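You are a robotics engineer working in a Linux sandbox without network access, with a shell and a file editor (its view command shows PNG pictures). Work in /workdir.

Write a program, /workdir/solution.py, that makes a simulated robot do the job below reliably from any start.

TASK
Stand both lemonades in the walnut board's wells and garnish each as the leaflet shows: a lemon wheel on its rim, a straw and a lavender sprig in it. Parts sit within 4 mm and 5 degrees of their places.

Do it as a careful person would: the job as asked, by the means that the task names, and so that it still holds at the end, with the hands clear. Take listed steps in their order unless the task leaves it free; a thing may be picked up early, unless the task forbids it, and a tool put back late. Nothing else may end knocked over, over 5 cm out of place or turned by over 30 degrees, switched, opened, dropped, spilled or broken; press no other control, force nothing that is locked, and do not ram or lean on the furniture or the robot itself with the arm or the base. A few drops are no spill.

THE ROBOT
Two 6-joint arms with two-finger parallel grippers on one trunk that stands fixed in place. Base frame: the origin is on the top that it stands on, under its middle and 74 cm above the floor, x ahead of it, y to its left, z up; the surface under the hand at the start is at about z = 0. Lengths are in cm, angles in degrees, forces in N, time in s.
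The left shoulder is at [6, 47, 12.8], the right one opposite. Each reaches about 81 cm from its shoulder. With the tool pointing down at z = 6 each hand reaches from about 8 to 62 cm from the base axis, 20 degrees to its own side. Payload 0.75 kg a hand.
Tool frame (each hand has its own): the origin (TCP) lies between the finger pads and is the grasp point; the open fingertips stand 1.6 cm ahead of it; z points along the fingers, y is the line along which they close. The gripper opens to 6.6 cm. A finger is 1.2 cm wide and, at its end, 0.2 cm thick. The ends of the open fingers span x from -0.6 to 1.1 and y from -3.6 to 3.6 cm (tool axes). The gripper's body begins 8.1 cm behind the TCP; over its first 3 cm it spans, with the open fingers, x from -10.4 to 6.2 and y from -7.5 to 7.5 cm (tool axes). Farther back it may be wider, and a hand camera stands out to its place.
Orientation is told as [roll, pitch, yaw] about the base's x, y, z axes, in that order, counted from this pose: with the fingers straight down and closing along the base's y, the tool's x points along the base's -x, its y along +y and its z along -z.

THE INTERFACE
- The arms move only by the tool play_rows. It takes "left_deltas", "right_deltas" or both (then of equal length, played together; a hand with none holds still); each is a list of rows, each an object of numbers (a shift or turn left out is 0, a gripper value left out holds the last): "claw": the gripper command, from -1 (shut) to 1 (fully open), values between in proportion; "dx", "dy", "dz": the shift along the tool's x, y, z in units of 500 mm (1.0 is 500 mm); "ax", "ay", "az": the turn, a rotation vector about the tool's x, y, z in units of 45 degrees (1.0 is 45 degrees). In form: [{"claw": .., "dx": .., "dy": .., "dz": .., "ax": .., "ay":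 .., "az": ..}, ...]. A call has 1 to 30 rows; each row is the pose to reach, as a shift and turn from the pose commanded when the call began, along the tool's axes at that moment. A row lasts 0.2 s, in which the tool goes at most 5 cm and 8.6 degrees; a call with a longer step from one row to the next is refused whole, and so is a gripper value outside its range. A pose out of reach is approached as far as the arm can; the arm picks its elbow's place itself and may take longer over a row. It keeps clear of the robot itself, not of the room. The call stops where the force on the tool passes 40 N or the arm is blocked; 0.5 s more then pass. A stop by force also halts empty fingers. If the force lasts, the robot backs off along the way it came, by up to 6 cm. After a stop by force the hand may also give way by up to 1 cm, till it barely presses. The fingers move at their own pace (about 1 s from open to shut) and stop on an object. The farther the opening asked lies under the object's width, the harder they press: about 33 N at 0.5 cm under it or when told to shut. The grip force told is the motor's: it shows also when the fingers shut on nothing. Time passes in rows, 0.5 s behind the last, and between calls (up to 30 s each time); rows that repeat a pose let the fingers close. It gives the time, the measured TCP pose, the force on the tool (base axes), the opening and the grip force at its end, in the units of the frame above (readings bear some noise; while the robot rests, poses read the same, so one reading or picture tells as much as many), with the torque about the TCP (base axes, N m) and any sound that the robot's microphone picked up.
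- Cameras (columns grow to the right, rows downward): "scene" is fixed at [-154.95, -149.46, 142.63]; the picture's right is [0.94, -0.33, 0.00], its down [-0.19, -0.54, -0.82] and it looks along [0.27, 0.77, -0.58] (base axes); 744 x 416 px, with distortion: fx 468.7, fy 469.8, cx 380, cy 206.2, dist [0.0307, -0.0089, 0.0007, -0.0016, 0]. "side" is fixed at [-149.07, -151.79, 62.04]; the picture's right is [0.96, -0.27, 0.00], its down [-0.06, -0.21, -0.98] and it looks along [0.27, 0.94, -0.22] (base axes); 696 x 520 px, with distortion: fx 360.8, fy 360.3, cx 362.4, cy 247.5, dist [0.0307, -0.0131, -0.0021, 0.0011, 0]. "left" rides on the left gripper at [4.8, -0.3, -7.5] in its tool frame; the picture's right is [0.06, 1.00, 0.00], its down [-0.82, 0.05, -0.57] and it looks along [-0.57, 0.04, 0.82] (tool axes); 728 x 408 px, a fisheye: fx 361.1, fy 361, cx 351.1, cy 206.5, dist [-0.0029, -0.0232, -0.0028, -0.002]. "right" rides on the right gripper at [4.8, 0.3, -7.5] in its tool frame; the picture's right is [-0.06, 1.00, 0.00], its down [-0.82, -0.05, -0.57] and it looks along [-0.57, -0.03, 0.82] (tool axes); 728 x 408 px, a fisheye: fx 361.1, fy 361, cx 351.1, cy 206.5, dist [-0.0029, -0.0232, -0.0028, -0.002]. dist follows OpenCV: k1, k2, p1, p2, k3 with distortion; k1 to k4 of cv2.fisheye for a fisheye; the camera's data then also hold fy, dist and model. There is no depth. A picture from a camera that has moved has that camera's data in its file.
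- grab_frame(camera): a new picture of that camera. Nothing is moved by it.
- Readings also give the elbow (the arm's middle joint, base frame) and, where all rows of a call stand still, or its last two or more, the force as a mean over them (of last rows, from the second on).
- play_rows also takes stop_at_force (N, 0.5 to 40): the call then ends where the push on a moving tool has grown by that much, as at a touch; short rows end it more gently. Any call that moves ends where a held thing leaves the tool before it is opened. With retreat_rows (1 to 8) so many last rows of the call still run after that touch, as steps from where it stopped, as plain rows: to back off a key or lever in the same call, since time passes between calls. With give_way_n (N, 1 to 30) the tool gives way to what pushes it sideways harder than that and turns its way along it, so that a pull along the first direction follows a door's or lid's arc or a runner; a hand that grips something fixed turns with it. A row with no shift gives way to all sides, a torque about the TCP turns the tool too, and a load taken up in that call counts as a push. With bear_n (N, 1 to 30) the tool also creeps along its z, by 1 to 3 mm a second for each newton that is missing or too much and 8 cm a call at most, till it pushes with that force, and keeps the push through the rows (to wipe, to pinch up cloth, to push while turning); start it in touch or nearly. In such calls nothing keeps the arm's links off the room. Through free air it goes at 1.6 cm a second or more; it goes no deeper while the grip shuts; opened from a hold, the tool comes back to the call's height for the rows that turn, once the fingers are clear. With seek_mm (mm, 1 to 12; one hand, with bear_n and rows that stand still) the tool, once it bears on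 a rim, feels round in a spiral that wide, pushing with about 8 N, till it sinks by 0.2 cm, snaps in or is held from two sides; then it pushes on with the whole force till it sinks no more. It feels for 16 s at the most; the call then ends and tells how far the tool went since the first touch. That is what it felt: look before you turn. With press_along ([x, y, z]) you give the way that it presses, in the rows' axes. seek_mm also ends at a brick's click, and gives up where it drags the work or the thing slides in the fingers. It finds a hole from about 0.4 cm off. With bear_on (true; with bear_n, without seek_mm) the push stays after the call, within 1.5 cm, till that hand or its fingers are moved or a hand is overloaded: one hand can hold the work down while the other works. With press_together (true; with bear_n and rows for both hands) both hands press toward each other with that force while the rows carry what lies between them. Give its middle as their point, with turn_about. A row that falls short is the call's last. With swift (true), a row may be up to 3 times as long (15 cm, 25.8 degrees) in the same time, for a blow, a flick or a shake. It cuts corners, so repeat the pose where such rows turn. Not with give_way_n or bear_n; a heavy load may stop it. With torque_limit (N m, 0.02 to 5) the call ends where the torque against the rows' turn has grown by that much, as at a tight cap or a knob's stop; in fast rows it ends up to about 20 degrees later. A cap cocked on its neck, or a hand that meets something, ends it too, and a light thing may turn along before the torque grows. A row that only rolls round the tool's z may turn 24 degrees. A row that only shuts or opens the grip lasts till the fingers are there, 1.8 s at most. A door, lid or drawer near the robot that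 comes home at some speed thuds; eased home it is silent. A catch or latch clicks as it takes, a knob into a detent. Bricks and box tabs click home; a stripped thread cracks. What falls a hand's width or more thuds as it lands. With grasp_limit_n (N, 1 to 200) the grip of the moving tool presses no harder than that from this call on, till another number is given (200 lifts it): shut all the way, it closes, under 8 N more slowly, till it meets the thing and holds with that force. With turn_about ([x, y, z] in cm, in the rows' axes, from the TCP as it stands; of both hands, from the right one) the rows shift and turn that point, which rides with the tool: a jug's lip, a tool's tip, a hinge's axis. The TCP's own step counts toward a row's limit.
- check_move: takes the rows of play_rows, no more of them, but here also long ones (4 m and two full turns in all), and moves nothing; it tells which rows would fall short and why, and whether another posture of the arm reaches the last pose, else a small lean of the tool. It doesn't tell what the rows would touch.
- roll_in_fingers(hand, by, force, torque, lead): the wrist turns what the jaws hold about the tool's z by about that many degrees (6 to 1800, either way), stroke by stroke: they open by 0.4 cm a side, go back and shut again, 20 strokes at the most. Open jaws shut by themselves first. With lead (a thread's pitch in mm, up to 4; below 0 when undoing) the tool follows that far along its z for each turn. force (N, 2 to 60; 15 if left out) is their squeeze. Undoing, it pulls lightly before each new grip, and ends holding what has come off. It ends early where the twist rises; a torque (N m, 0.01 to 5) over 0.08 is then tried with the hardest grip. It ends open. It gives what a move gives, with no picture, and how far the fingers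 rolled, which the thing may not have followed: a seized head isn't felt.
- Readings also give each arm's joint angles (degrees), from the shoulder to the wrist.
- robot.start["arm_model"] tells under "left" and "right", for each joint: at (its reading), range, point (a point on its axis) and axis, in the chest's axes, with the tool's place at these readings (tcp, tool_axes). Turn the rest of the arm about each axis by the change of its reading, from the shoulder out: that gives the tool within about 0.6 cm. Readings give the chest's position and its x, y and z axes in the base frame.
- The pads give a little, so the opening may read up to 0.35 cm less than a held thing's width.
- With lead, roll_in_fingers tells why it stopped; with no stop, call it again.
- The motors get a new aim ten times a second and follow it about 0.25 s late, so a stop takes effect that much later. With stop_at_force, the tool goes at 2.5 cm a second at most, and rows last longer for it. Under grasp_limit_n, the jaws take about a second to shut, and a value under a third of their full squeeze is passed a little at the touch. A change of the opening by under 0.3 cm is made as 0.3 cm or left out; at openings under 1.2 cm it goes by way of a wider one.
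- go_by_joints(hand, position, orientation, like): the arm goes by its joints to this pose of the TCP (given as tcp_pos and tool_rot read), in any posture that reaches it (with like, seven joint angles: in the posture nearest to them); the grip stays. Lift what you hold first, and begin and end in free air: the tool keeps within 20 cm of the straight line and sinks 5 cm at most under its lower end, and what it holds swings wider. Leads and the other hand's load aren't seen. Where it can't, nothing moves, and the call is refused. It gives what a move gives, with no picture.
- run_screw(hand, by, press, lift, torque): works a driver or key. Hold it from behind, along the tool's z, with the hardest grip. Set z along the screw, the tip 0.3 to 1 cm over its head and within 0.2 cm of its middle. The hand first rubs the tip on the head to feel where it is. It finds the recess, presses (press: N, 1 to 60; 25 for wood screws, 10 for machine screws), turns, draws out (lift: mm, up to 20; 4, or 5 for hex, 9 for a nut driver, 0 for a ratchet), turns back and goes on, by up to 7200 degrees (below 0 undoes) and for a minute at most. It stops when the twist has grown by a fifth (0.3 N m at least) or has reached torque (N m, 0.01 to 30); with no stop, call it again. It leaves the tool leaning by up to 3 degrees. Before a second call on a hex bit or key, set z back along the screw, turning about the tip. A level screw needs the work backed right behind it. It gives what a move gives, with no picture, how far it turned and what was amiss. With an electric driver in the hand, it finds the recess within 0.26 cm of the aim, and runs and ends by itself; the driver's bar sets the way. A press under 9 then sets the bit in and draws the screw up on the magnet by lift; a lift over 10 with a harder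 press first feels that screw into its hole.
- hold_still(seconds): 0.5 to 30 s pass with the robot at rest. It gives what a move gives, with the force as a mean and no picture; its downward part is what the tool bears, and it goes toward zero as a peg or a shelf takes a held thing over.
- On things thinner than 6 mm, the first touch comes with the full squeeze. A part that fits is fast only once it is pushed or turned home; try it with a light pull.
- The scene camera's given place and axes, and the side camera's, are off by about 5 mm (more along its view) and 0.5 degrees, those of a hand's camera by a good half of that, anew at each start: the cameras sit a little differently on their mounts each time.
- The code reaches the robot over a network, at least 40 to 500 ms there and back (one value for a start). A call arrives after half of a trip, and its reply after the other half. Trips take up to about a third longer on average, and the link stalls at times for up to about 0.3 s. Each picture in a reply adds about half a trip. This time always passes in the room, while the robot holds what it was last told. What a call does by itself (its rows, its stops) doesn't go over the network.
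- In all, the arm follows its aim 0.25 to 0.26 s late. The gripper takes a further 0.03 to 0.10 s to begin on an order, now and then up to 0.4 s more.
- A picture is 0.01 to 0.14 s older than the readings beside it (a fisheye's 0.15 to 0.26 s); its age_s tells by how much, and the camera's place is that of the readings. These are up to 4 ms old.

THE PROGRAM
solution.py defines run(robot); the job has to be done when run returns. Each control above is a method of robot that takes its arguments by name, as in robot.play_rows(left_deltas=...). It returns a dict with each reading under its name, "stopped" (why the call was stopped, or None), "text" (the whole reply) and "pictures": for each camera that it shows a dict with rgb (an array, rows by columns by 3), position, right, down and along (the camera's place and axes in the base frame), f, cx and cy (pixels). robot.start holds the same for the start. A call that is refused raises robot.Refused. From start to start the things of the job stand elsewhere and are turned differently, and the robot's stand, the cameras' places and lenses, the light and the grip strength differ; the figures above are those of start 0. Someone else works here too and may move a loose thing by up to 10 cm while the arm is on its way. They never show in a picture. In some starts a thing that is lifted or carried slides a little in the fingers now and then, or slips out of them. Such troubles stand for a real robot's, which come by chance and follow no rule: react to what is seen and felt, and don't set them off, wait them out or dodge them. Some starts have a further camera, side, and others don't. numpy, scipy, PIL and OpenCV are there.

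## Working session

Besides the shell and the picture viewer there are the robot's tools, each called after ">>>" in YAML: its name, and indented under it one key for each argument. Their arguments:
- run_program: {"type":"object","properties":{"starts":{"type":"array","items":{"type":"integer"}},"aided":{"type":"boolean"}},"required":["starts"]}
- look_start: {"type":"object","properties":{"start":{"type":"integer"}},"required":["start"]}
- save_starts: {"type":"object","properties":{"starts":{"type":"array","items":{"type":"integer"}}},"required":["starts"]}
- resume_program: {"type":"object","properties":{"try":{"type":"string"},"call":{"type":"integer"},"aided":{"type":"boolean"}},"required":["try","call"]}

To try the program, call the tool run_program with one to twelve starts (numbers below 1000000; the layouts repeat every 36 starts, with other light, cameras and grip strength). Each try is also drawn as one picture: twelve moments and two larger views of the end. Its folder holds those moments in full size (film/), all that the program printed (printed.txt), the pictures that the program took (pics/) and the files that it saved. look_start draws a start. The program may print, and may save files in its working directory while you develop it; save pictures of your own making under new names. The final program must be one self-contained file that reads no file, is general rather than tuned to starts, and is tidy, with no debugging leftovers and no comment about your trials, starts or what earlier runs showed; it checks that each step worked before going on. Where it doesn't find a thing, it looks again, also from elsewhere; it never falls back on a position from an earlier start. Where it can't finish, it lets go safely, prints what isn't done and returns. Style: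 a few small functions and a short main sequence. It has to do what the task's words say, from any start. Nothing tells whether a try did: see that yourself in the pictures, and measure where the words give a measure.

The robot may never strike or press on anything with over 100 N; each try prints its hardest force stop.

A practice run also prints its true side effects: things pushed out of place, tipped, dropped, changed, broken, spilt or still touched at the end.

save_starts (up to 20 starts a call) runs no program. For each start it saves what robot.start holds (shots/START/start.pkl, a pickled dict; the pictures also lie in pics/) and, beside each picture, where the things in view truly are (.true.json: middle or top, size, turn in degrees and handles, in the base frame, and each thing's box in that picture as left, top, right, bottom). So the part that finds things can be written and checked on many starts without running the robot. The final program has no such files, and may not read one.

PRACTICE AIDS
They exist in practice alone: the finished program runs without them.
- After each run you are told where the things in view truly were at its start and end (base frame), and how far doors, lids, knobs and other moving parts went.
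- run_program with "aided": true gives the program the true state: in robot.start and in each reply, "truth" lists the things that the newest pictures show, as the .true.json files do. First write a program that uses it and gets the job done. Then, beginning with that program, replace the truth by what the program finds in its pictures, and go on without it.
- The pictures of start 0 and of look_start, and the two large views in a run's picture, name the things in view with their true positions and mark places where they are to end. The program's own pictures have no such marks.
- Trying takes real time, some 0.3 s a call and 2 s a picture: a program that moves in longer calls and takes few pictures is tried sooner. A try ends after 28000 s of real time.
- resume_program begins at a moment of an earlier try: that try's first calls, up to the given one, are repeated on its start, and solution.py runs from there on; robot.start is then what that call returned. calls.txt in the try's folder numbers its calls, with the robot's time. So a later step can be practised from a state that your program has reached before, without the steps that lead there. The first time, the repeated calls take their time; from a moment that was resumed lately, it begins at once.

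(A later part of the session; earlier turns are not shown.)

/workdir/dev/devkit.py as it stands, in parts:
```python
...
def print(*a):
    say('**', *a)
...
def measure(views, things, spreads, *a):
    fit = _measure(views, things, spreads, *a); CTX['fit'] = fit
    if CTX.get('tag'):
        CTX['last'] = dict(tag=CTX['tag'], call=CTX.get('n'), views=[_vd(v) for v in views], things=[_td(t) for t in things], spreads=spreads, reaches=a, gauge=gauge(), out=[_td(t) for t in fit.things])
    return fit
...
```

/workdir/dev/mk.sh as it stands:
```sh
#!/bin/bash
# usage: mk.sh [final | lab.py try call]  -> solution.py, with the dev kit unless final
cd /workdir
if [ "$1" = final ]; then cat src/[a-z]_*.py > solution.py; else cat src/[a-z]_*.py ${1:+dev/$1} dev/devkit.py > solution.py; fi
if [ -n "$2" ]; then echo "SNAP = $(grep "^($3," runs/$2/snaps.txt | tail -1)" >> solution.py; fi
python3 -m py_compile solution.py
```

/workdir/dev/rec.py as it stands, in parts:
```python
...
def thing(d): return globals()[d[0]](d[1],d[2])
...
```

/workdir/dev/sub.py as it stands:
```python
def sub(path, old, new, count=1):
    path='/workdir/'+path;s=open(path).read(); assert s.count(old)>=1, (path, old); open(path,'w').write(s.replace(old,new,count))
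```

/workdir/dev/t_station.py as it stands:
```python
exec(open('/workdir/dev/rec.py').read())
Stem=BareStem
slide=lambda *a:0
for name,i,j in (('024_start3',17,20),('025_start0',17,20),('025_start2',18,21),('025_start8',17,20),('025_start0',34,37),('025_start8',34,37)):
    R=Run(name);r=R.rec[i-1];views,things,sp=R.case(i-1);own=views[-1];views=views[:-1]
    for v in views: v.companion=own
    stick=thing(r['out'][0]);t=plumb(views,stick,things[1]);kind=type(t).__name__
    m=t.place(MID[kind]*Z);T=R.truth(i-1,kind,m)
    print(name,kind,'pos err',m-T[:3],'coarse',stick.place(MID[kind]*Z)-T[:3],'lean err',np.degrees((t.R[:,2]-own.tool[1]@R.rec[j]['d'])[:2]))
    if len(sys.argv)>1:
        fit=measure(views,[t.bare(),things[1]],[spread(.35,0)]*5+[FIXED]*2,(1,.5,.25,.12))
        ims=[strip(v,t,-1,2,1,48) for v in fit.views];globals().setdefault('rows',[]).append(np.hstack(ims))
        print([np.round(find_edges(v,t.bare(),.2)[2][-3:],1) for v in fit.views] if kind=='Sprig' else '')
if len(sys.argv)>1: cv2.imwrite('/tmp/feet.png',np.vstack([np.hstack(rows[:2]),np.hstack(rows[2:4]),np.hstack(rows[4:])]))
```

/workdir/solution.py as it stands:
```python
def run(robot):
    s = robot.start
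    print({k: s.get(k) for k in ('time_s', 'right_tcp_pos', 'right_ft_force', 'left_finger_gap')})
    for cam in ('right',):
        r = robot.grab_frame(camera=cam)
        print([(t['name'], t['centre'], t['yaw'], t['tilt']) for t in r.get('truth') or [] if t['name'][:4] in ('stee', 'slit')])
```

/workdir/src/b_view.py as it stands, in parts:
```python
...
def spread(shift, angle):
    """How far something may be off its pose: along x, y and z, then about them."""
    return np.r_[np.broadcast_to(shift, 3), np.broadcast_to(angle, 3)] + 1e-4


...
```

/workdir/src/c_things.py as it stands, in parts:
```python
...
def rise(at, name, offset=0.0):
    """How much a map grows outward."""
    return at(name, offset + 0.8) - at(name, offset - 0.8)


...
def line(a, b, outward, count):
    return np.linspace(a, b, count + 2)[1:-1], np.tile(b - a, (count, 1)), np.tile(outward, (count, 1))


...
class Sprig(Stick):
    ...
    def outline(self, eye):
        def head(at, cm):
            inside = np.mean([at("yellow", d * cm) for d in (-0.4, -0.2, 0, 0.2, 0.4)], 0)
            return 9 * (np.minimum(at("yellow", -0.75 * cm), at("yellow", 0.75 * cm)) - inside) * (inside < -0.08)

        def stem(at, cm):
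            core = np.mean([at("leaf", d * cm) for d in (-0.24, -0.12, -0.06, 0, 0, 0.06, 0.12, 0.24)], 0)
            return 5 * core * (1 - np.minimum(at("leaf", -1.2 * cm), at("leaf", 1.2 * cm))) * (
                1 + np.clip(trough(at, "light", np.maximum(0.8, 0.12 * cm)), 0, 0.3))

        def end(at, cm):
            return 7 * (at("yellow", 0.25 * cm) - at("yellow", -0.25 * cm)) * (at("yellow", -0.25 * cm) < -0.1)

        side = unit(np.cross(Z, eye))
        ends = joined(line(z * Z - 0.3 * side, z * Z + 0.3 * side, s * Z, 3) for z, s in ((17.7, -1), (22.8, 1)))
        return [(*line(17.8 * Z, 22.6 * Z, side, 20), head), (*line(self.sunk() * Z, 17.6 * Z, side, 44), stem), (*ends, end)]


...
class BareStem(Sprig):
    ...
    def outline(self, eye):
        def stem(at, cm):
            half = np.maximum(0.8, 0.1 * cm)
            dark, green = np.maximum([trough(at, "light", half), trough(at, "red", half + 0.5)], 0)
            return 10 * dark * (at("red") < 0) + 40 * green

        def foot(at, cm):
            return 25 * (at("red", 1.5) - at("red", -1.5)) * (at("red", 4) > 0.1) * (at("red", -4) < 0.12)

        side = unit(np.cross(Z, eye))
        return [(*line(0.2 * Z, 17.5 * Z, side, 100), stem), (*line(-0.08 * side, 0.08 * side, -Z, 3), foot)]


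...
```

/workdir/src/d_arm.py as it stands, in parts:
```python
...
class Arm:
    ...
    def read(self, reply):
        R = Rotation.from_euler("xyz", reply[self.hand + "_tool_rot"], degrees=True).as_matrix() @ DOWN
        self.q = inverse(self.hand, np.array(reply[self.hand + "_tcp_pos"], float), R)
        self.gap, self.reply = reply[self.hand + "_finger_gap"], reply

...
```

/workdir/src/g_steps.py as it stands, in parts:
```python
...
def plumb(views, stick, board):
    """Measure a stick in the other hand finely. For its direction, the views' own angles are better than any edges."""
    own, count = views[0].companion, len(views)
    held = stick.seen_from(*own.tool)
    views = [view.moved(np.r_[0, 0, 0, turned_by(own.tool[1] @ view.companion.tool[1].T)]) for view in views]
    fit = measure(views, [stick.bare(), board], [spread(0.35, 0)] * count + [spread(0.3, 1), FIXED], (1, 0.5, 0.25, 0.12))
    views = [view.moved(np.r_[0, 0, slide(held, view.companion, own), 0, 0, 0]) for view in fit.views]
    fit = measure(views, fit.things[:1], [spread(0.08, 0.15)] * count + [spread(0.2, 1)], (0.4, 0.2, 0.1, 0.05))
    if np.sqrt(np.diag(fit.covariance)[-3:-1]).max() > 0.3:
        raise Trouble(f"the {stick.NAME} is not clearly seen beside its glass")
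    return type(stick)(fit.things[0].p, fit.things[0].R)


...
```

View /tmp/feet.png

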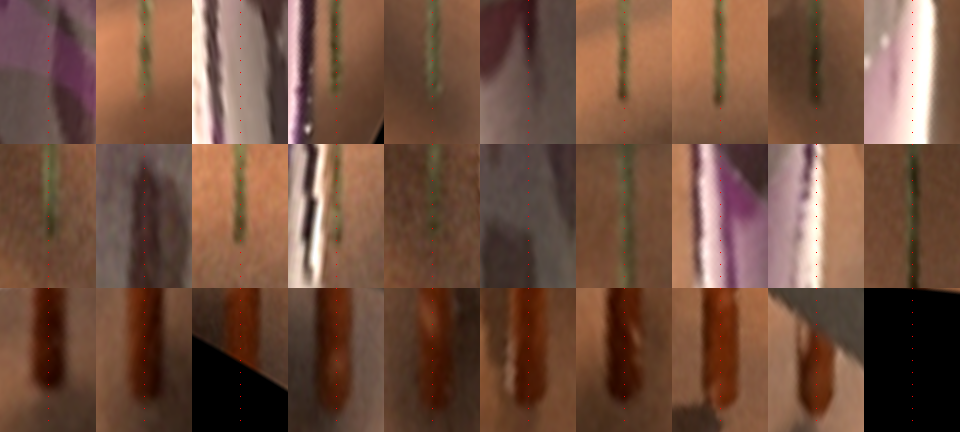

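```bash
cd /workdir && python3 - <<'EOF'
exec(open('/workdir/dev/sub.py').read())
c='src/c_things.py'
sub(c,'''            return 25 * (at("red", 1.5) - at("red", -1.5)) * (at("red", 4) > 0.1) * (at("red", -4) < 0.12)
''','''            inside, outside = ([at("red", side * d) for d in (3, 5, 8)] for side in (-1, 1))
            return 20 * rise(at, "red") * (np.min(outside, 0) > np.max(inside, 0) + 0.05)
''')
sub(c,'''(*line(-0.08 * side, 0.08 * side, -Z, 3), foot)''','''(*line(-0.07 * (Z + side), -0.07 * (Z - side), -Z, 3), foot)''')
sub(c,'''((17.7, -1), (22.8, 1))''','''((17.6, -1), (22.7, 1))''')
g='src/g_steps.py'
sub(g,'''[spread(0.35, 0)] * count + [spread(0.3, 1), FIXED], (1, 0.5, 0.25, 0.12))''','''[spread(0.35, 0)] * count + [spread(0.2, 1), FIXED], (0.6, 0.4, 0.25, 0.12))''')
sub(g,'''[spread(0.2, 1)], (0.4, 0.2, 0.1, 0.05))''','''[spread(0.1, 1)], (0.3, 0.15, 0.08, 0.05))''')
sub('dev/t_station.py',"stick=thing(r['out'][0]);","stick=measure(views+[own],things,sp,*r['reaches']).things[0];")
EOF
python3 dev/t_station.py; (python3 dev/smoke.py 0 1 4 > /tmp/s1.txt 2>&1 & python3 dev/smoke.py 2 3 8 > /tmp/s2.txt 2>&1; wait); cat /tmp/s1.txt /tmp/s2.txt | cut -c1-600
```

```text
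024_start3 Sprig pos err [ 0.06 -0.03 -0.06] coarse [ 0.07 -0.1  -0.01] lean err [0.01 0.06]
025_start0 Sprig pos err [ 0.08 -0.14  0.08] coarse [-0.17 -0.09 -0.04] lean err [ 0.4  -0.13]
025_start2 Sprig pos err [0.01 0.03 0.01] coarse [-0.04  0.08 -0.07] lean err [-0.    0.02]
025_start8 Sprig pos err [-0.07  0.02 -0.08] coarse [-0.02 -0.06  0.  ] lean err [0.23 0.2 ]
025_start0 Straw pos err [-0.05 -0.07 -0.13] coarse [-0.18  0.07 -0.02] lean err [-0.11  0.28]
025_start8 Straw pos err [-0.12 -0.03  0.06] coarse [-0.12 -0.2   0.16] lean err [-0.33  0.14]
0 | placed 8 ok 8 setbacks 0 t 905 calls 626 pics 184 cpu 63 | lemon  w0 z17.1 apart 29 dist [17, 15] elev [10, 16] [1.0, 1.0]
1 | placed 8 ok 8 setbacks 0 t 882 calls 623 pics 184 cpu 68 | lavend w1 z24.2 apart 34 dist [23, 31] elev [-10, 0] [1.0, 1.0]
4 | placed 8 ok 8 setbacks 0 t 869 calls 619 pics 184 cpu 54 | straw w1 z20.8 apart 152 dist [18, 17] elev [-14, -4] [1.0, 1.0] | lavend w0 z24.2 apart 14 dist [21, 21] elev [-15, -15] [1.0, 1.0] | lemon  w0 z17.1 apart 22 dist [21, 21] elev [7, 22] [1.0, 1.0] | straw w0 z20.3 apart 24 dist [19, 18] elev [-1, 16] [1.0, 1.0] | lavend w0 z23.8 apart 22 dist [21, 19] elev [-10, 4] [1.0, 1.0]
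2 | placed 8 ok 8 setbacks 0 t 920 calls 632 pics 184 cpu 59 | lemon  w1 z17.1 apart 33 dist [23, 26] elev [18, 14] [1.0, 1.0] | lavend w1 z23.7 apart 34 dist [19, 24] elev [2, 0] [0.7, 1.0]
3 | placed 8 ok 8 setbacks 0 t 892 calls 622 pics 184 cpu 56 | glass w0 z12.2 apart 32 dist [27, 29] elev [20, 19] [1.0, 1.0] | straw w1 z20.3 apart 34 dist [21, 19] elev [-2, -3] [0.8, 1.0] | lavend w1 z23.8 apart 33 dist [22, 21] elev [-11, -12] [1.0, 1.0] | lemon  w0 z17.1 apart 28 dist [25, 21] elev [13, 7] [1.0, 1.0] | straw w0 z20.3 apart 33 dist [22, 18] elev [6, -1] [1.0, 1.0] | lavend w0 z23.8 apart 32 dist [22, 20] elev [-2, -10] [1.0, 1.0] | lemon  w1 z17.1 apart 32 dist [23, 26] elev [18, 21] [1.0, 1.0] | lavend w1 z23.7 apart 34 dist [19, 23] elev [2, 7] [1.0, 1.0]
8 | placed 8 ok 8 setbacks 0 t 874 calls 619 pics 184 cpu 59 | glass w1 z12.2 apart 33 dist [21, 22] elev [14, 10] [1.0, 1.0] | lavend w0 z24.2 apart 34 dist [17, 19] elev [-8, -10] [1.0, 0.9] | lemon  w1 z17.1 apart 31 dist [26, 26] elev [19, 13] [1.0, 1.0] | straw w1 z20.3 apart 32 dist [25, 23] elev [13, 6] [1.0, 1.0] | lavend w1 z23.7 apart 34 dist [23, 22] elev [5, -1] [1.0, 1.0]
```

```bash
cd /workdir && dev/mk.sh
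```

```text
(no output)
```

>>> run_program:
  starts: [1,4,5,13,14,16,17,18,20,21]
  aided: true

```text
start 1: the program ran to its end; ended at 3002 s after 1766 calls; force stops 0; side effects: gn wheel1 is still touched; gn sprig1 is still touched; picture: runs/028_start1/film.png
truly, at the start (base frame, cm): walnut serving board middle [15.5, -6.9, 0.9], turned -90.0 degrees; slim lemonade glass middle [7.0, 14.1, 7.5], turned -61.0 degrees; slit lemon wheel middle [7.3, -26.2, 3.2], turned -4.0 degrees; copper straw middle [23.4, -28.9, 10.6], turned -108.0 degrees; cut lavender sprig middle [27.2, 5.2, 11.2], turned -105.0 degrees; slim lemonade glass middle [7.8, 25.9, 7.5], turned -58.0 degrees; slit lemon wheel middle [6.9, -31.8, 3.2], turned -4.0 degrees; copper straw middle [21.7, -34.2, 10.6], turned -108.0 degrees; cut lavender sprig middle [33.3, 17.7, 11.2], turned -90.0 degrees; bamboo straw holder middle [22.6, -31.5, 2.5], turned -108.0 degrees; leaflet middle [44.4, -11.8, 13.3], turned -98.0 degrees; steel garnish dish middle [10.4, -29.2, 1.8], turned -94.0 degrees; white bud vase middle [32.2, 20.0, 3.5], turned -88.0 degrees
truly, at the end (base frame, cm): walnut serving board middle [15.5, -6.9, 0.9], turned -90.0 degrees; slim lemonade glass middle [15.5, -0.8, 8.3], turned -65.0 degrees; slit lemon wheel middle [15.6, 1.9, 15.4], turned 90.0 degrees; copper straw middle [14.1, -0.3, 11.9], turned -133.0 degrees; cut lavender sprig middle [-5.8, 8.7, 15.1], turned -46.0 degrees; slim lemonade glass middle [15.4, -12.9, 8.3], turned -52.0 degrees; slit lemon wheel middle [6.9, -31.8, 3.2], turned -4.0 degrees; copper straw middle [16.3, -12.2, 12.0], turned -101.0 degrees; cut lavender sprig middle [16.7, -11.5, 13.3],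 turned -139.0 degrees; white bud vase middle [27.2, 7.8, 3.5], turned -104.0 degrees; white bud vase middle [32.2, 20.0, 3.5], turned -88.0 degrees; leaflet middle [44.4, -11.8, 13.3], turned -98.0 degrees; steel garnish dish middle [10.4, -29.2, 1.8], turned -94.0 degrees; bamboo straw holder middle [22.6, -31.5, 2.5], turned -108.0 degrees
CRASH ", **self.rows(aims)))
              ~~~~~~~~~^^^^^^^^^^^^^^^^^^^^^^^^^^^^^^^^
  File "solution.py", line 695, in call
    return getattr(self.robot, control)(**arguments)
           ~~~~~~~~~~~~~~~~~~~~~~~~~~~~^^^^^^^^^^^^^
  File "solution.py", line 1582, in call
    if CTX['t'] > LIMIT: raise RuntimeError('time cap')
                         ^^^^^^^^^^^^^^^^^^^^^^^^^^^^^^
RuntimeError: time cap

start 4: the program ran to its end; ended at 3005 s after 1772 calls; force stops 0; side effects: gn sprig2 is still touched; picture: runs/028_start4/film.png
truly, at the start (base frame, cm): walnut serving board middle [16.5, 2.7, 0.9], turned -104.0 degrees; slim lemonade glass middle [13.7, 22.0, 7.5], turned -62.0 degrees; slit lemon wheel middle [10.4, -20.9, 3.2], turned 3.0 degrees; copper straw middle [24.1, -21.2, 10.6], turned -84.0 degrees; cut lavender sprig middle [28.0, 18.3, 11.2], turned -88.0 degrees; slim lemonade glass middle [2.0, 30.1, 7.5], turned -107.0 degrees; slit lemon wheel middle [10.7, -26.5, 3.2], turned 3.0 degrees; copper straw middle [24.7, -26.7, 10.6], turned -84.0 degrees; cut lavender sprig middle [37.5, 23.4, 11.2], turned -56.0 degrees; white bud vase middle [27.2, 20.8, 3.5], turned -87.0 degrees; white bud vase middle [35.3, 24.7, 3.5], turned -54.0 degrees; leaflet middle [44.3, -8.6, 13.3], turned -97.0 degrees; bamboo straw holder middle [24.4, -24.0, 2.5], turned -84.0 degrees; steel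 garnish dish middle [13.9, -23.6, 1.8], turned -87.0 degrees
truly, at the end (base frame, cm): walnut serving board middle [16.5, 2.7, 0.9], turned -104.0 degrees; slim lemonade glass middle [14.9, -3.1, 8.3], turned -66.0 degrees; slit lemon wheel middle [18.6, 11.1, 15.4], turned 77.0 degrees; copper straw middle [15.8, -2.6, 12.0], turned -64.0 degrees; cut lavender sprig middle [14.6, -2.5, 13.5], turned 164.0 degrees; slim lemonade glass middle [18.1, 8.5, 8.3], turned -39.0 degrees; slit lemon wheel middle [14.3, -5.8, 15.4], turned 76.0 degrees; copper straw middle [19.0, 9.7, 11.9], turned -65.0 degrees; cut lavender sprig middle [21.7, 5.3, 28.4], turned -104.0 degrees; bamboo straw holder middle [24.4, -24.0, 2.5], turned -84.0 degrees; steel garnish dish middle [13.9, -23.6, 1.8], turned -87.0 degrees; leaflet middle [44.3, -8.6, 13.3], turned -97.0 degrees; white bud vase middle [27.2, 20.8, 3.5], turned -87.0 degrees; white bud vase middle [35.3, 24.7, 3.5], turned -54.0 degrees
CRASH ", **self.rows(aims)))
              ~~~~~~~~~^^^^^^^^^^^^^^^^^^^^^^^^^^^^^^^^
  File "solution.py", line 695, in call
    return getattr(self.robot, control)(**arguments)
           ~~~~~~~~~~~~~~~~~~~~~~~~~~~~^^^^^^^^^^^^^
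  File "solution.py", line 1582, in call
    if CTX['t'] > LIMIT: raise RuntimeError('time cap')
                         ^^^^^^^^^^^^^^^^^^^^^^^^^^^^^^
RuntimeError: time cap

start 5: the program ran to its end; ended at 3004 s after 1809 calls; force stops 0; side effects: gn sprig2 is still touched; picture: runs/028_start5/film.png
truly, at the start (base frame, cm): walnut serving board middle [19.0, -1.5, 0.9], turned -74.0 degrees; slim lemonade glass middle [15.9, 17.1, 7.5], turned -84.0 degrees; slit lemon wheel middle [5.9, -21.8, 3.2], turned 5.0 degrees; copper straw middle [25.4, -20.8, 10.6], turned -117.0 degrees; cut lavender sprig middle [35.0, 20.7, 11.2], turned -93.0 degrees; slim lemonade glass middle [1.3, 22.1, 7.5], turned -53.0 degrees; slit lemon wheel middle [6.3, -27.4, 3.2], turned 5.0 degrees; copper straw middle [22.9, -25.8, 10.6], turned -117.0 degrees; cut lavender sprig middle [16.8, 27.2, 11.2], turned -103.0 degrees; leaflet middle [44.5, -9.0, 13.3], turned -94.0 degrees; bamboo straw holder middle [24.1, -23.3, 2.5], turned -117.0 degrees; white bud vase middle [34.5, 23.2, 3.5], turned -92.0 degrees; steel garnish dish middle [9.4, -24.3, 1.8], turned -85.0 degrees; white bud vase middle [16.2, 29.7, 3.5], turned -101.0 degrees
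truly, at the end (base frame, cm): walnut serving board middle [19.0, -1.5, 0.9], turned -74.0 degrees; slim lemonade glass middle [17.3, 4.1, 8.3], turned -171.0 degrees; slit lemon wheel middle [16.7, 6.8, 15.4], turned 106.0 degrees; copper straw middle [21.2, -6.6, 12.0], turned -97.0 degrees; cut lavender sprig middle [34.7, 20.7, 11.2], turned -92.0 degrees; slim lemonade glass middle [20.6, -7.4, 8.3], turned -26.0 degrees; slit lemon wheel middle [21.4, -9.9, 15.4], turned 106.0 degrees; copper straw middle [17.9, 3.8, 12.0], turned -79.0 degrees; cut lavender sprig middle [18.1, -2.4, 13.9], turned 120.0 degrees; leaflet middle [44.5, -9.0, 13.3], turned -94.0 degrees; white bud vase middle [34.5, 23.2, 3.5], turned -92.0 degrees; bamboo straw holder middle [24.1, -23.3, 2.5], turned -117.0 degrees; steel garnish dish middle [9.4, -24.3, 1.8], turned -85.0 degrees; white bud vase middle [16.3, 29.7, 3.5], turned -102.0 degrees
CRASH ", **self.rows(aims)))
              ~~~~~~~~~^^^^^^^^^^^^^^^^^^^^^^^^^^^^^^^^
  File "solution.py", line 695, in call
    return getattr(self.robot, control)(**arguments)
           ~~~~~~~~~~~~~~~~~~~~~~~~~~~~^^^^^^^^^^^^^
  File "solution.py", line 1582, in call
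    if CTX['t'] > LIMIT: raise RuntimeError('time cap')
                         ^^^^^^^^^^^^^^^^^^^^^^^^^^^^^^
RuntimeError: time cap

start 13: the program ran to its end; ended at 3004 s after 1536 calls; force stops 0; side effects: gn sprig1 is still touched; picture: runs/028_start13/film.png
truly, at the start (base frame, cm): walnut serving board middle [25.0, 1.6, 0.9], turned -91.0 degrees; slim lemonade glass middle [19.4, 24.7, 7.5], turned -93.0 degrees; slit lemon wheel middle [7.5, -14.1, 3.2], turned -24.0 degrees; copper straw middle [22.2, -24.4, 10.6], turned -95.0 degrees; cut lavender sprig middle [33.3, 14.8, 11.2], turned -97.0 degrees; slim lemonade glass middle [0.9, 31.9, 7.5], turned -86.0 degrees; slit lemon wheel middle [5.3, -19.2, 3.2], turned -24.0 degrees; copper straw middle [21.7, -30.0, 10.6], turned -95.0 degrees; cut lavender sprig middle [22.9, 33.7, 11.2], turned -59.0 degrees; leaflet middle [50.9, -6.2, 13.3], turned -94.0 degrees; white bud vase middle [32.9, 17.3, 3.5], turned -96.0 degrees; white bud vase middle [20.8, 35.1, 3.5], turned -57.0 degrees; bamboo straw holder middle [22.0, -27.2, 2.5], turned -95.0 degrees; steel garnish dish middle [9.5, -18.0, 1.8], turned -114.0 degrees
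truly, at the end (base frame, cm): walnut serving board middle [25.0, 1.6, 0.9], turned -91.0 degrees; slim lemonade glass middle [25.0, -4.5, 8.3], turned -128.0 degrees; slit lemon wheel middle [25.1, 10.2, 15.4], turned -90.0 degrees; copper straw middle [24.2, 8.3, 11.8], turned -132.0 degrees; cut lavender sprig middle [24.5, 1.6, 14.3], turned -65.0 degrees; slim lemonade glass middle [25.3, 7.5, 8.3], turned 86.0 degrees; slit lemon wheel middle [24.8, -7.1, 15.4], turned -92.0 degrees; copper straw middle [25.5, -4.2, 12.0], turned 157.0 degrees; cut lavender sprig middle [19.7, 2.8, 1.9], turned -119.0 degrees; white bud vase middle [32.9, 17.3, 3.5], turned -96.0 degrees; leaflet middle [50.9, -6.2, 13.3], turned -94.0 degrees; steel garnish dish middle [9.5, -18.0, 1.8], turned -114.0 degrees; white bud vase middle [20.8, 35.1, 3.5], turned -57.0 degrees; bamboo straw holder middle [22.0, -27.2, 2.5], turned -95.0 degrees
CRASH ", **self.rows(aims)))
              ~~~~~~~~~^^^^^^^^^^^^^^^^^^^^^^^^^^^^^^^^
  File "solution.py", line 695, in call
    return getattr(self.robot, control)(**arguments)
           ~~~~~~~~~~~~~~~~~~~~~~~~~~~~^^^^^^^^^^^^^
  File "solution.py", line 1582, in call
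    if CTX['t'] > LIMIT: raise RuntimeError('time cap')
                         ^^^^^^^^^^^^^^^^^^^^^^^^^^^^^^
RuntimeError: time cap

start 14: the program ran to its end; ended at 3001 s after 1874 calls; force stops 0; side effects: gn wheel1 broken; gn sprig1 is still touched; picture: runs/028_start14/film.png
truly, at the start (base frame, cm): walnut serving board middle [16.7, 4.3, 0.9], turned -97.0 degrees; slim lemonade glass middle [7.1, 24.8, 7.5], turned -81.0 degrees; slit lemon wheel middle [9.5, -24.5, 3.2], turned -14.0 degrees; copper straw middle [26.2, -14.9, 10.6], turned -107.0 degrees; cut lavender sprig middle [29.5, 17.4, 11.2], turned -89.0 degrees; slim lemonade glass middle [12.1, 34.9, 7.5], turned -70.0 degrees; slit lemon wheel middle [8.1, -29.9, 3.2], turned -14.0 degrees; copper straw middle [24.6, -20.3, 10.6], turned -107.0 degrees; cut lavender sprig middle [29.5, 33.8, 11.2], turned -115.0 degrees; leaflet middle [47.1, 6.5, 13.3], turned -93.0 degrees; white bud vase middle [28.8, 19.9, 3.5], turned -88.0 degrees; white bud vase middle [29.5, 36.4, 3.5], turned -113.0 degrees; bamboo straw holder middle [25.4, -17.6, 2.5], turned -107.0 degrees; steel garnish dish middle [12.0, -28.0, 1.8], turned -104.0 degrees
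truly, at the end (base frame, cm): walnut serving board middle [16.6, 4.3, 0.9], turned -97.0 degrees; slim lemonade glass middle [15.7, -1.8, 8.3], turned -60.0 degrees; slit lemon wheel middle [15.4, -4.5, 15.4], turned 81.0 degrees; copper straw middle [16.6, -1.3, 12.0], turned -90.0 degrees; cut lavender sprig middle [20.4, -0.7, 28.6], turned -59.0 degrees; slim lemonade glass middle [17.5, 10.2, 8.3], turned 158.0 degrees; slit lemon wheel middle [17.2, 12.9, 15.4], turned 88.0 degrees; copper straw middle [18.3, 9.4, 12.0], turned -43.0 degrees; cut lavender sprig middle [29.7, 33.8, 11.2], turned -116.0 degrees; white bud vase middle [28.8, 19.9, 3.5], turned -88.0 degrees; white bud vase middle [29.5, 36.4, 3.5], turned -113.0 degrees; bamboo straw holder middle [25.4, -17.6, 2.5], turned -107.0 degrees; leaflet middle [47.1, 6.5, 13.3], turned -93.0 degrees; steel garnish dish middle [12.0, -28.0, 1.8], turned -104.0 degrees
CRASH "hold_still", seconds=0.5))
              ~~~~~~~~~^^^^^^^^^^^^^^^^^^^^^^^^^^^
  File "solution.py", line 695, in call
    return getattr(self.robot, control)(**arguments)
           ~~~~~~~~~~~~~~~~~~~~~~~~~~~~^^^^^^^^^^^^^
  File "solution.py", line 1582, in call
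    if CTX['t'] > LIMIT: raise RuntimeError('time cap')
                         ^^^^^^^^^^^^^^^^^^^^^^^^^^^^^^
RuntimeError: time cap

start 16: the program ran to its end; ended at 3002 s after 1694 calls; force stops 0; side effects: gn sprig2 is still touched; picture: runs/028_start16/film.png
truly, at the start (base frame, cm): walnut serving board middle [18.1, 0.2, 0.9], turned -98.0 degrees; slim lemonade glass middle [1.8, 11.4, 7.5], turned -68.0 degrees; slit lemon wheel middle [5.1, -23.0, 3.2], turned -20.0 degrees; copper straw middle [22.0, -24.1, 10.6], turned -87.0 degrees; cut lavender sprig middle [19.1, 23.2, 11.2], turned -98.0 degrees; slim lemonade glass middle [9.3, 32.5, 7.5], turned -103.0 degrees; slit lemon wheel middle [3.1, -28.2, 3.2], turned -20.0 degrees; copper straw middle [22.3, -29.7, 10.6], turned -87.0 degrees; cut lavender sprig middle [33.3, 32.7, 11.2], turned -88.0 degrees; leaflet middle [46.2, -4.5, 13.3], turned -97.0 degrees; bamboo straw holder middle [22.1, -26.9, 2.5], turned -87.0 degrees; white bud vase middle [18.7, 25.8, 3.5], turned -97.0 degrees; white bud vase middle [32.1, 35.0, 3.5], turned -86.0 degrees; steel garnish dish middle [7.3, -26.7, 1.8], turned -110.0 degrees
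truly, at the end (base frame, cm): walnut serving board middle [18.1, 0.2, 0.9], turned -98.0 degrees; slim lemonade glass middle [17.5, -5.8, 8.3], turned -38.0 degrees; slit lemon wheel middle [19.1, 8.7, 15.4], turned -103.0 degrees; copper straw middle [18.1, -5.3, 12.0], turned -67.0 degrees; cut lavender sprig middle [18.8, -6.8, 13.0], turned -140.0 degrees; slim lemonade glass middle [18.9, 6.0, 8.3], turned 140.0 degrees; slit lemon wheel middle [17.2, -8.5, 15.4], turned -98.0 degrees; copper straw middle [19.5, 7.2, 11.9], turned -116.0 degrees; cut lavender sprig middle [27.3, 24.6, 21.7], turned -15.0 degrees; white bud vase middle [18.7, 25.8, 3.5], turned -97.0 degrees; leaflet middle [46.2, -4.5, 13.3], turned -97.0 degrees; white bud vase middle [32.1, 35.0, 3.5], turned -86.0 degrees; bamboo straw holder middle [22.1, -26.9, 2.5], turned -87.0 degrees; steel garnish dish middle [7.2, -26.7, 1.8], turned -110.0 degrees
CRASH               ~~~~~~~~~^^^^^^^^^^^^^^^^^^^^^^^^^^^^^^^^^^^^^^^^^^^^^^^^^^^^^^^
  File "solution.py", line 695, in call
    return getattr(self.robot, control)(**arguments)
           ~~~~~~~~~~~~~~~~~~~~~~~~~~~~^^^^^^^^^^^^^
  File "solution.py", line 1582, in call
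    if CTX['t'] > LIMIT: raise RuntimeError('time cap')
                         ^^^^^^^^^^^^^^^^^^^^^^^^^^^^^^
RuntimeError: time cap

start 17: the program ran to its end; ended at 3001 s after 1775 calls; force stops 0; side effects: gn sprig2 is still touched; picture: runs/028_start17/film.png
truly, at the start (base frame, cm): walnut serving board middle [17.5, 3.2, 0.9], turned -84.0 degrees; slim lemonade glass middle [2.6, 12.8, 7.5], turned -97.0 degrees; slit lemon wheel middle [8.5, -17.3, 3.2], turned -18.0 degrees; copper straw middle [22.8, -18.5, 10.6], turned -94.0 degrees; cut lavender sprig middle [28.2, 17.6, 11.2], turned -96.0 degrees; slim lemonade glass middle [3.1, 33.2, 7.5], turned -92.0 degrees; slit lemon wheel middle [6.8, -22.6, 3.2], turned -18.0 degrees; copper straw middle [22.4, -24.1, 10.6], turned -94.0 degrees; cut lavender sprig middle [19.2, 23.4, 11.2], turned -83.0 degrees; white bud vase middle [27.8, 20.1, 3.5], turned -94.0 degrees; white bud vase middle [17.8, 25.6, 3.5], turned -81.0 degrees; leaflet middle [44.8, -5.5, 13.3], turned -81.0 degrees; bamboo straw holder middle [22.6, -21.3, 2.5], turned -94.0 degrees
truly, at the end (base frame, cm): walnut serving board middle [17.5, 3.2, 0.9], turned -84.0 degrees; slim lemonade glass middle [18.2, -3.0, 8.3], turned -92.0 degrees; slit lemon wheel middle [16.4, 11.8, 15.4], turned 95.0 degrees; copper straw middle [18.8, -2.2, 12.0], turned -26.0 degrees; cut lavender sprig middle [27.9, 17.5, 11.2], turned -94.0 degrees; slim lemonade glass middle [16.7, 9.2, 8.3], turned 154.0 degrees; slit lemon wheel middle [17.0, -5.4, 15.4], turned -109.0 degrees; copper straw middle [17.3, 8.7, 12.0], turned -73.0 degrees; cut lavender sprig middle [17.6, -2.2, 29.1], turned -1.0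 degrees; bamboo straw holder middle [22.6, -21.3, 2.5], turned -94.0 degrees; steel garnish dish middle [10.8, -21.0, 1.8], turned -108.0 degrees; leaflet middle [44.8, -5.5, 13.3], turned -81.0 degrees; white bud vase middle [27.8, 20.1, 3.5], turned -94.0 degrees
CRASH ", **self.rows(aims)))
              ~~~~~~~~~^^^^^^^^^^^^^^^^^^^^^^^^^^^^^^^^
  File "solution.py", line 695, in call
    return getattr(self.robot, control)(**arguments)
           ~~~~~~~~~~~~~~~~~~~~~~~~~~~~^^^^^^^^^^^^^
  File "solution.py", line 1582, in call
    if CTX['t'] > LIMIT: raise RuntimeError('time cap')
                         ^^^^^^^^^^^^^^^^^^^^^^^^^^^^^^
RuntimeError: time cap

start 18: the program ran to its end; ended at 3001 s after 1840 calls; force stops 0; side effects: gn sprig2 broken; gn sprig2 is still touched; picture: runs/028_start18/film.png
truly, at the start (base frame, cm): walnut serving board middle [19.9, -1.1, 0.9], turned -91.0 degrees; slim lemonade glass middle [3.5, 14.8, 7.5], turned -94.0 degrees; slit lemon wheel middle [12.3, -21.9, 3.2], turned -18.0 degrees; copper straw middle [25.2, -24.4, 10.6], turned -66.0 degrees; cut lavender sprig middle [26.3, 19.2, 11.2], turned -87.0 degrees; slim lemonade glass middle [15.0, 35.1, 7.5], turned -77.0 degrees; slit lemon wheel middle [10.5, -27.2, 3.2], turned -18.0 degrees; copper straw middle [27.5, -29.5, 10.6], turned -66.0 degrees; cut lavender sprig middle [15.1, 21.8, 11.2], turned -73.0 degrees; bamboo straw holder middle [26.3, -27.0, 2.5], turned -66.0 degrees; leaflet middle [46.7, -1.7, 13.3], turned -99.0 degrees; white bud vase middle [25.5, 21.7, 3.5], turned -86.0 degrees; steel garnish dish middle [14.6, -25.6, 1.8], turned -108.0 degrees; white bud vase middle [13.4, 23.7, 3.5], turned -71.0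 degrees
truly, at the end (base frame, cm): walnut serving board middle [19.9, -1.1, 0.9], turned -91.0 degrees; slim lemonade glass middle [19.8, -7.2, 8.3], turned -66.0 degrees; slit lemon wheel middle [20.1, 7.4, 15.4], turned 89.0 degrees; copper straw middle [20.5, -6.6, 12.0], turned -36.0 degrees; cut lavender sprig middle [26.0, 19.1, 11.2], turned -86.0 degrees; slim lemonade glass middle [20.0, 4.8, 8.3], turned 40.0 degrees; slit lemon wheel middle [20.0, -9.9, 15.4], turned 89.0 degrees; copper straw middle [20.8, 4.1, 12.0], turned -60.0 degrees; cut lavender sprig middle [18.6, -12.3, 28.4], turned -115.0 degrees; white bud vase middle [13.4, 23.7, 3.5], turned -71.0 degrees; white bud vase middle [25.5, 21.7, 3.5], turned -86.0 degrees; steel garnish dish middle [14.5, -25.6, 1.8], turned -109.0 degrees; leaflet middle [46.7, -1.7, 13.3], turned -99.0 degrees; bamboo straw holder middle [26.3, -27.0, 2.5], turned -66.0 degrees
CRASH ", **self.rows(aims)))
              ~~~~~~~~~^^^^^^^^^^^^^^^^^^^^^^^^^^^^^^^^
  File "solution.py", line 695, in call
    return getattr(self.robot, control)(**arguments)
           ~~~~~~~~~~~~~~~~~~~~~~~~~~~~^^^^^^^^^^^^^
  File "solution.py", line 1582, in call
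    if CTX['t'] > LIMIT: raise RuntimeError('time cap')
                         ^^^^^^^^^^^^^^^^^^^^^^^^^^^^^^
RuntimeError: time cap

start 20: the program ran to its end; ended at 3001 s after 1850 calls; force stops 0; side effects: gn sprig1 broken; picture: runs/028_start20/film.png
truly, at the start (base frame, cm): walnut serving board middle [14.0, -3.1, 0.9], turned -86.0 degrees; slim lemonade glass middle [-2.8, 14.1, 7.5], turned -98.0 degrees; slit lemon wheel middle [-0.1, -23.3, 3.2], turned -5.0 degrees; copper straw middle [14.8, -22.3, 10.6], turned -86.0 degrees; cut lavender sprig middle [24.4, 9.1, 11.2], turned -95.0 degrees; slim lemonade glass middle [9.4, 19.6, 7.5], turned -100.0 degrees; slit lemon wheel middle [-0.6, -28.9, 3.2], turned -5.0 degrees; copper straw middle [15.1, -27.8, 10.6], turned -86.0 degrees; cut lavender sprig middle [20.7, 26.3, 11.2], turned -128.0 degrees; leaflet middle [42.7, -8.4, 13.3], turned -81.0 degrees; white bud vase middle [24.0, 11.6, 3.5], turned -94.0 degrees; bamboo straw holder middle [14.9, -25.1, 2.5], turned -86.0 degrees; white bud vase middle [21.3, 28.8, 3.5], turned -126.0 degrees; steel garnish dish middle [3.0, -26.4, 1.8], turned -95.0 degrees
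truly, at the end (base frame, cm): walnut serving board middle [14.0, -3.1, 0.9], turned -86.0 degrees; slim lemonade glass middle [13.6, 2.7, 8.3], turned -69.0 degrees; slit lemon wheel middle [13.4, 5.5, 15.4], turned -86.0 degrees; copper straw middle [14.3, 2.3, 12.0], turned -90.0 degrees; cut lavender sprig middle [12.3, -8.5, 13.4], turned -11.0 degrees; slim lemonade glass middle [14.4, -9.2, 8.3], turned -85.0 degrees; slit lemon wheel middle [14.8, -11.8, 15.4], turned -88.0 degrees; copper straw middle [15.1, -8.5, 12.0], turned -97.0 degrees; cut lavender sprig middle [20.9, 26.3, 11.2], turned -129.0 degrees; bamboo straw holder middle [14.9, -25.1, 2.5], turned -86.0 degrees; white bud vase middle [21.3, 28.8, 3.5], turned -126.0 degrees; steel garnish dish middle [3.0, -26.4, 1.8], turned -95.0 degrees; leaflet middle [42.7, -8.4, 13.3], turned -81.0 degrees; white bud vase middle [23.9, 11.6, 3.5], turned -93.0 degrees
CRASH "hold_still", seconds=0.5))
              ~~~~~~~~~^^^^^^^^^^^^^^^^^^^^^^^^^^^
  File "solution.py", line 695, in call
    return getattr(self.robot, control)(**arguments)
           ~~~~~~~~~~~~~~~~~~~~~~~~~~~~^^^^^^^^^^^^^
  File "solution.py", line 1582, in call
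    if CTX['t'] > LIMIT: raise RuntimeError('time cap')
                         ^^^^^^^^^^^^^^^^^^^^^^^^^^^^^^
RuntimeError: time cap

start 21: the program ran to its end; ended at 3002 s after 1801 calls; force stops 0; side effects: gn sprig1 broken; gn sprig1 is still touched; picture: runs/028_start21/film.png
truly, at the start (base frame, cm): walnut serving board middle [16.9, -0.9, 0.9], turned -92.0 degrees; slim lemonade glass middle [12.9, 20.5, 7.5], turned -100.0 degrees; slit lemon wheel middle [8.0, -19.1, 3.2], turned 3.0 degrees; copper straw middle [23.2, -21.1, 10.6], turned -61.0 degrees; cut lavender sprig middle [25.5, 18.8, 11.2], turned -83.0 degrees; slim lemonade glass middle [16.8, 32.0, 7.5], turned -82.0 degrees; slit lemon wheel middle [8.3, -24.7, 3.2], turned 3.0 degrees; copper straw middle [26.0, -25.9, 10.6], turned -61.0 degrees; cut lavender sprig middle [29.7, 28.5, 11.2], turned -58.0 degrees; white bud vase middle [24.5, 21.2, 3.5], turned -82.0 degrees; white bud vase middle [27.5, 29.9, 3.5], turned -56.0 degrees; leaflet middle [50.7, 6.3, 13.3], turned -89.0 degrees; bamboo straw holder middle [24.6, -23.5, 2.5], turned -61.0 degrees; steel garnish dish middle [11.5, -21.8, 1.8], turned -87.0 degrees
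truly, at the end (base frame, cm): walnut serving board middle [16.9, -0.9, 0.9], turned -92.0 degrees; slim lemonade glass middle [16.8, -6.9, 8.3], turned -99.0 degrees; slit lemon wheel middle [17.9, 7.7, 15.4], turned 79.0 degrees; copper straw middle [17.2, -6.3, 12.0], turned -51.0 degrees; cut lavender sprig middle [13.2, 5.9, 28.7], turned -32.0 degrees; slim lemonade glass middle [17.0, 5.1, 8.3], turned -69.0 degrees; slit lemon wheel middle [16.8, -9.5, 15.4], turned 89.0 degrees; copper straw middle [17.5, 4.6, 12.0], turned -61.0 degrees; cut lavender sprig middle [18.1, -5.6, 13.2], turned -82.0 degrees; bamboo straw holder middle [24.6, -23.5, 2.5], turned -61.0 degrees; steel garnish dish middle [11.5, -21.8, 1.8], turned -87.0 degrees; leaflet middle [50.7, 6.3, 13.3], turned -89.0 degrees; white bud vase middle [24.5, 21.2, 3.5], turned -82.0 degrees; white bud vase middle [27.5, 29.9, 3.5], turned -56.0 degrees
CRASH "hold_still", seconds=0.5))
              ~~~~~~~~~^^^^^^^^^^^^^^^^^^^^^^^^^^^
  File "solution.py", line 695, in call
    return getattr(self.robot, control)(**arguments)
           ~~~~~~~~~~~~~~~~~~~~~~~~~~~~^^^^^^^^^^^^^
  File "solution.py", line 1582, in call
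    if CTX['t'] > LIMIT: raise RuntimeError('time cap')
                         ^^^^^^^^^^^^^^^^^^^^^^^^^^^^^^
RuntimeError: time cap
```

```bash
cd /workdir && cat > dev/story.py <<'EOF'
import sys,glob,re
for d in sorted(glob.glob(f'/workdir/runs/{sys.argv[1]}')):
    out=[]
    for l in open(d+'/out.txt'):
        m=re.match(r' *(\d+) +(\d+) p(\d+) +(.*)',l)
        if not m: continue
        t,s=m[2],m[4]
        if s.startswith('ADVANCE'): cur=s.split()[1][:3]+s.split()[2]
        if s.startswith('RELEASE'): out.append(f'{cur}@{t}')
        elif s.startswith('in_place') and ' NO ' in s: out.append('NO:'+s.split()[1][:3]+s.split()[2])
        elif s.startswith('**') and 'Not done' not in s: out.append('<'+re.sub(r'the |lavender |lemon |has |is |its ','',s[3:])[:34]+'>')
        elif s.startswith('SEARCH'): out.append('SEARCH')
        elif s.startswith('PUT_BACK'): out.append('PUTBACK')
    o=[]
    for x in out:
        if o and o[-1][0]==x: o[-1][1]+=1
        else: o.append([x,1])
    print(d.split('_start')[-1]+':',' '.join(x+(f'x{n}' if n>1 else '') for x,n in o),f'END@{t}')
EOF
python3 dev/story.py '028_*'
```

```text
1: Gla1@350 Gla0@501 Whe0@655 <right arm no clear way to where it>x3 <right arm falls short of aim>x2 <right arm no clear way to where it> <right arm falls short of aim>x2 <right arm no clear way to where it> Str0@1102 Str1@1271 Spr1@1438 NO:Spr1 Spr1@1813 Spr0@1992 NO:Spr0 Spr0@2244 NO:Spr0 Spr0@2460 NO:Spr0 NO:Str0 Str0@2761 NO:Whe0 NO:Str0 <wheel not where it was> SEARCH NO:Whe0 NO:Str0 END@3002
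13: Gla1@380 Gla0@554 Whe0@731 Whe1@898 Str0@1108 NO:Str0 Str0@1332 Str1@1542 NO:Str1 Str1@1796 Spr1@2000 NO:Str1 NO:Spr1 NO:Str1 <sprig slipped out of fingers> SEARCH Str1@2378 <sprig not where it was> SEARCH Spr1@2648 NO:Whe1 NO:Spr1 Whe1@2834 NO:Spr1 END@3004
14: Gla1@302 Gla0@429 Whe0@583 Whe1@718 Str0@897 NO:Str0 NO:Whe0 PUTBACK Whe0@1007 NO:Whe0 NO:Str0 <fingers have missed wheel> SEARCH NO:Whe0 NO:Str0 <fingers have missed wheel> SEARCH NO:Whe0 NO:Str0 <fingers have missed wheel> SEARCH NO:Whe0 NO:Str0 <fingers have missed wheel> SEARCH NO:Whe0 NO:Str0 <fingers have missed wheel> SEARCH NO:Whe0 NO:Str0 Str0@1663 NO:Whe0 NO:Str0 Str0@1826 NO:Whe0 NO:Str0 Str0@1972 NO:Whe0 NO:Str0 Str0@2127 NO:Whe0 Str1@2277 Spr1@2443 NO:Spr1 Spr1@2640 NO:Whe1 NO:Spr1 <fingers have missed wheel> SEARCH NO:Spr1 Spr1@2919 NO:Spr1 END@3001
16: Gla1@379 Gla0@548 Whe0@719 Whe1@888 Str0@1094 Str1@1277 Spr1@1451 NO:Spr1 Spr1@1652 Spr0@1845 NO:Whe0 NO:Spr0 Whe0@2001 NO:Spr0 Spr0@2226 NO:Spr0 Spr0@2436 NO:Spr0 NO:Whe0 Whe0@2684 NO:Str0 Str0@2911 NO:Whe0 NO:Str0 END@3002
17: Gla1@345 Gla0@499 Whe0@645 Whe1@796 Str0@976 Str1@1155 Spr1@1330 NO:Spr1 Spr1@1564 NO:Spr1 Spr1@1801 NO:Spr1 Spr1@2068 NO:Spr1 <sprig not where it was> SEARCH NO:Spr1 NO:Whe1 NO:Str1 <fingers have missed wheel> SEARCH NO:Whe1 NO:Str1 <fingers have missed wheel> SEARCH NO:Whe1 NO:Str1 <fingers have missed wheel> SEARCH NO:Whe1 NO:Str1 <fingers have missed wheel> SEARCH NO:Whe1 NO:Str1 <fingers have missed wheel> SEARCH NO:Whe1 NO:Str1 Str1@2895 NO:Whe1 END@3001
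18: Gla1@337 Gla0@487 Whe0@632 Whe1@768 Str0@934 Str1@1103 Spr1@1279 NO:Spr1 Spr1@1474 NO:Spr1 Spr1@1710 NO:Spr1 Spr1@1926 NO:Spr1 NO:Whe1 Whe1@2149 NO:Str1 Str1@2370 Spr1@2518 NO:Spr1 Spr1@2718 NO:Spr1 Spr1@2922 NO:Spr1 END@3001
20: NO:Gla1 <glass did not go into place> Gla1@402 Gla0@542 Whe0@686 Whe1@843 Str0@1008 Str1@1175 Spr1@1326 NO:Spr1 Spr1@1605 NO:Spr1 Spr1@1804 NO:Spr1 NO:Whe1 <wheel not where it was> SEARCH NO:Whe1 <wheel not where it was> SEARCH NO:Whe1 <wheel not where it was> SEARCH Spr1@2206 NO:Whe1 NO:Spr1 Whe1@2340 NO:Spr1 Spr1@2536 NO:Spr1 Spr1@2730 NO:Spr1 Spr1@2939 NO:Spr1 END@3001
21: Gla1@354 Gla0@492 Whe0@633 Whe1@776 Str0@936 Str1@1102 Spr1@1286 Spr0@1453 NO:Spr0 Spr0@1657 NO:Spr0 Spr0@1876 NO:Spr0 Spr0@2081 NO:Spr0 NO:Whe0 <wheel not where it was> SEARCH NO:Whe0 <wheel not where it was> SEARCH <wheel not clearly seen at place>x3 NO:Whe0 <wheel not where it was> SEARCH <wheel not clearly seen at place> NO:Whe0 Spr0@2683 <wheel not clearly seen at place> NO:Whe0 NO:Spr0 NO:Whe0 Spr0@2908 NO:Whe0 NO:Spr0 END@3001
4: Gla1@342 Gla0@477 Whe0@623 Whe1@780 Str0@949 Str1@1121 Spr1@1286 NO:Spr1 Spr1@1516 NO:Spr1 Spr1@1726 NO:Spr1 Spr1@1940 NO:Spr1 Spr1@2146 NO:Spr1 NO:Str1 Str1@2434 Spr1@2552 NO:Spr1 Spr1@2760 Spr0@2927 NO:Spr0 END@3005
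5: NO:Gla1 <glass did not go into place> Gla1@464 Gla0@596 Whe0@747 Whe1@898 <straw not where it was> SEARCH Str0@1103 Str1@1277 NO:Str1 Str1@1481 Spr1@1636 NO:Spr1 Spr1@1848 NO:Spr1 Spr1@2051 NO:Whe1 NO:Spr1 Whe1@2186 NO:Spr1 Spr1@2410 NO:Spr1 Spr1@2620 NO:Spr1 Spr1@2843 NO:Spr1 END@3004
```

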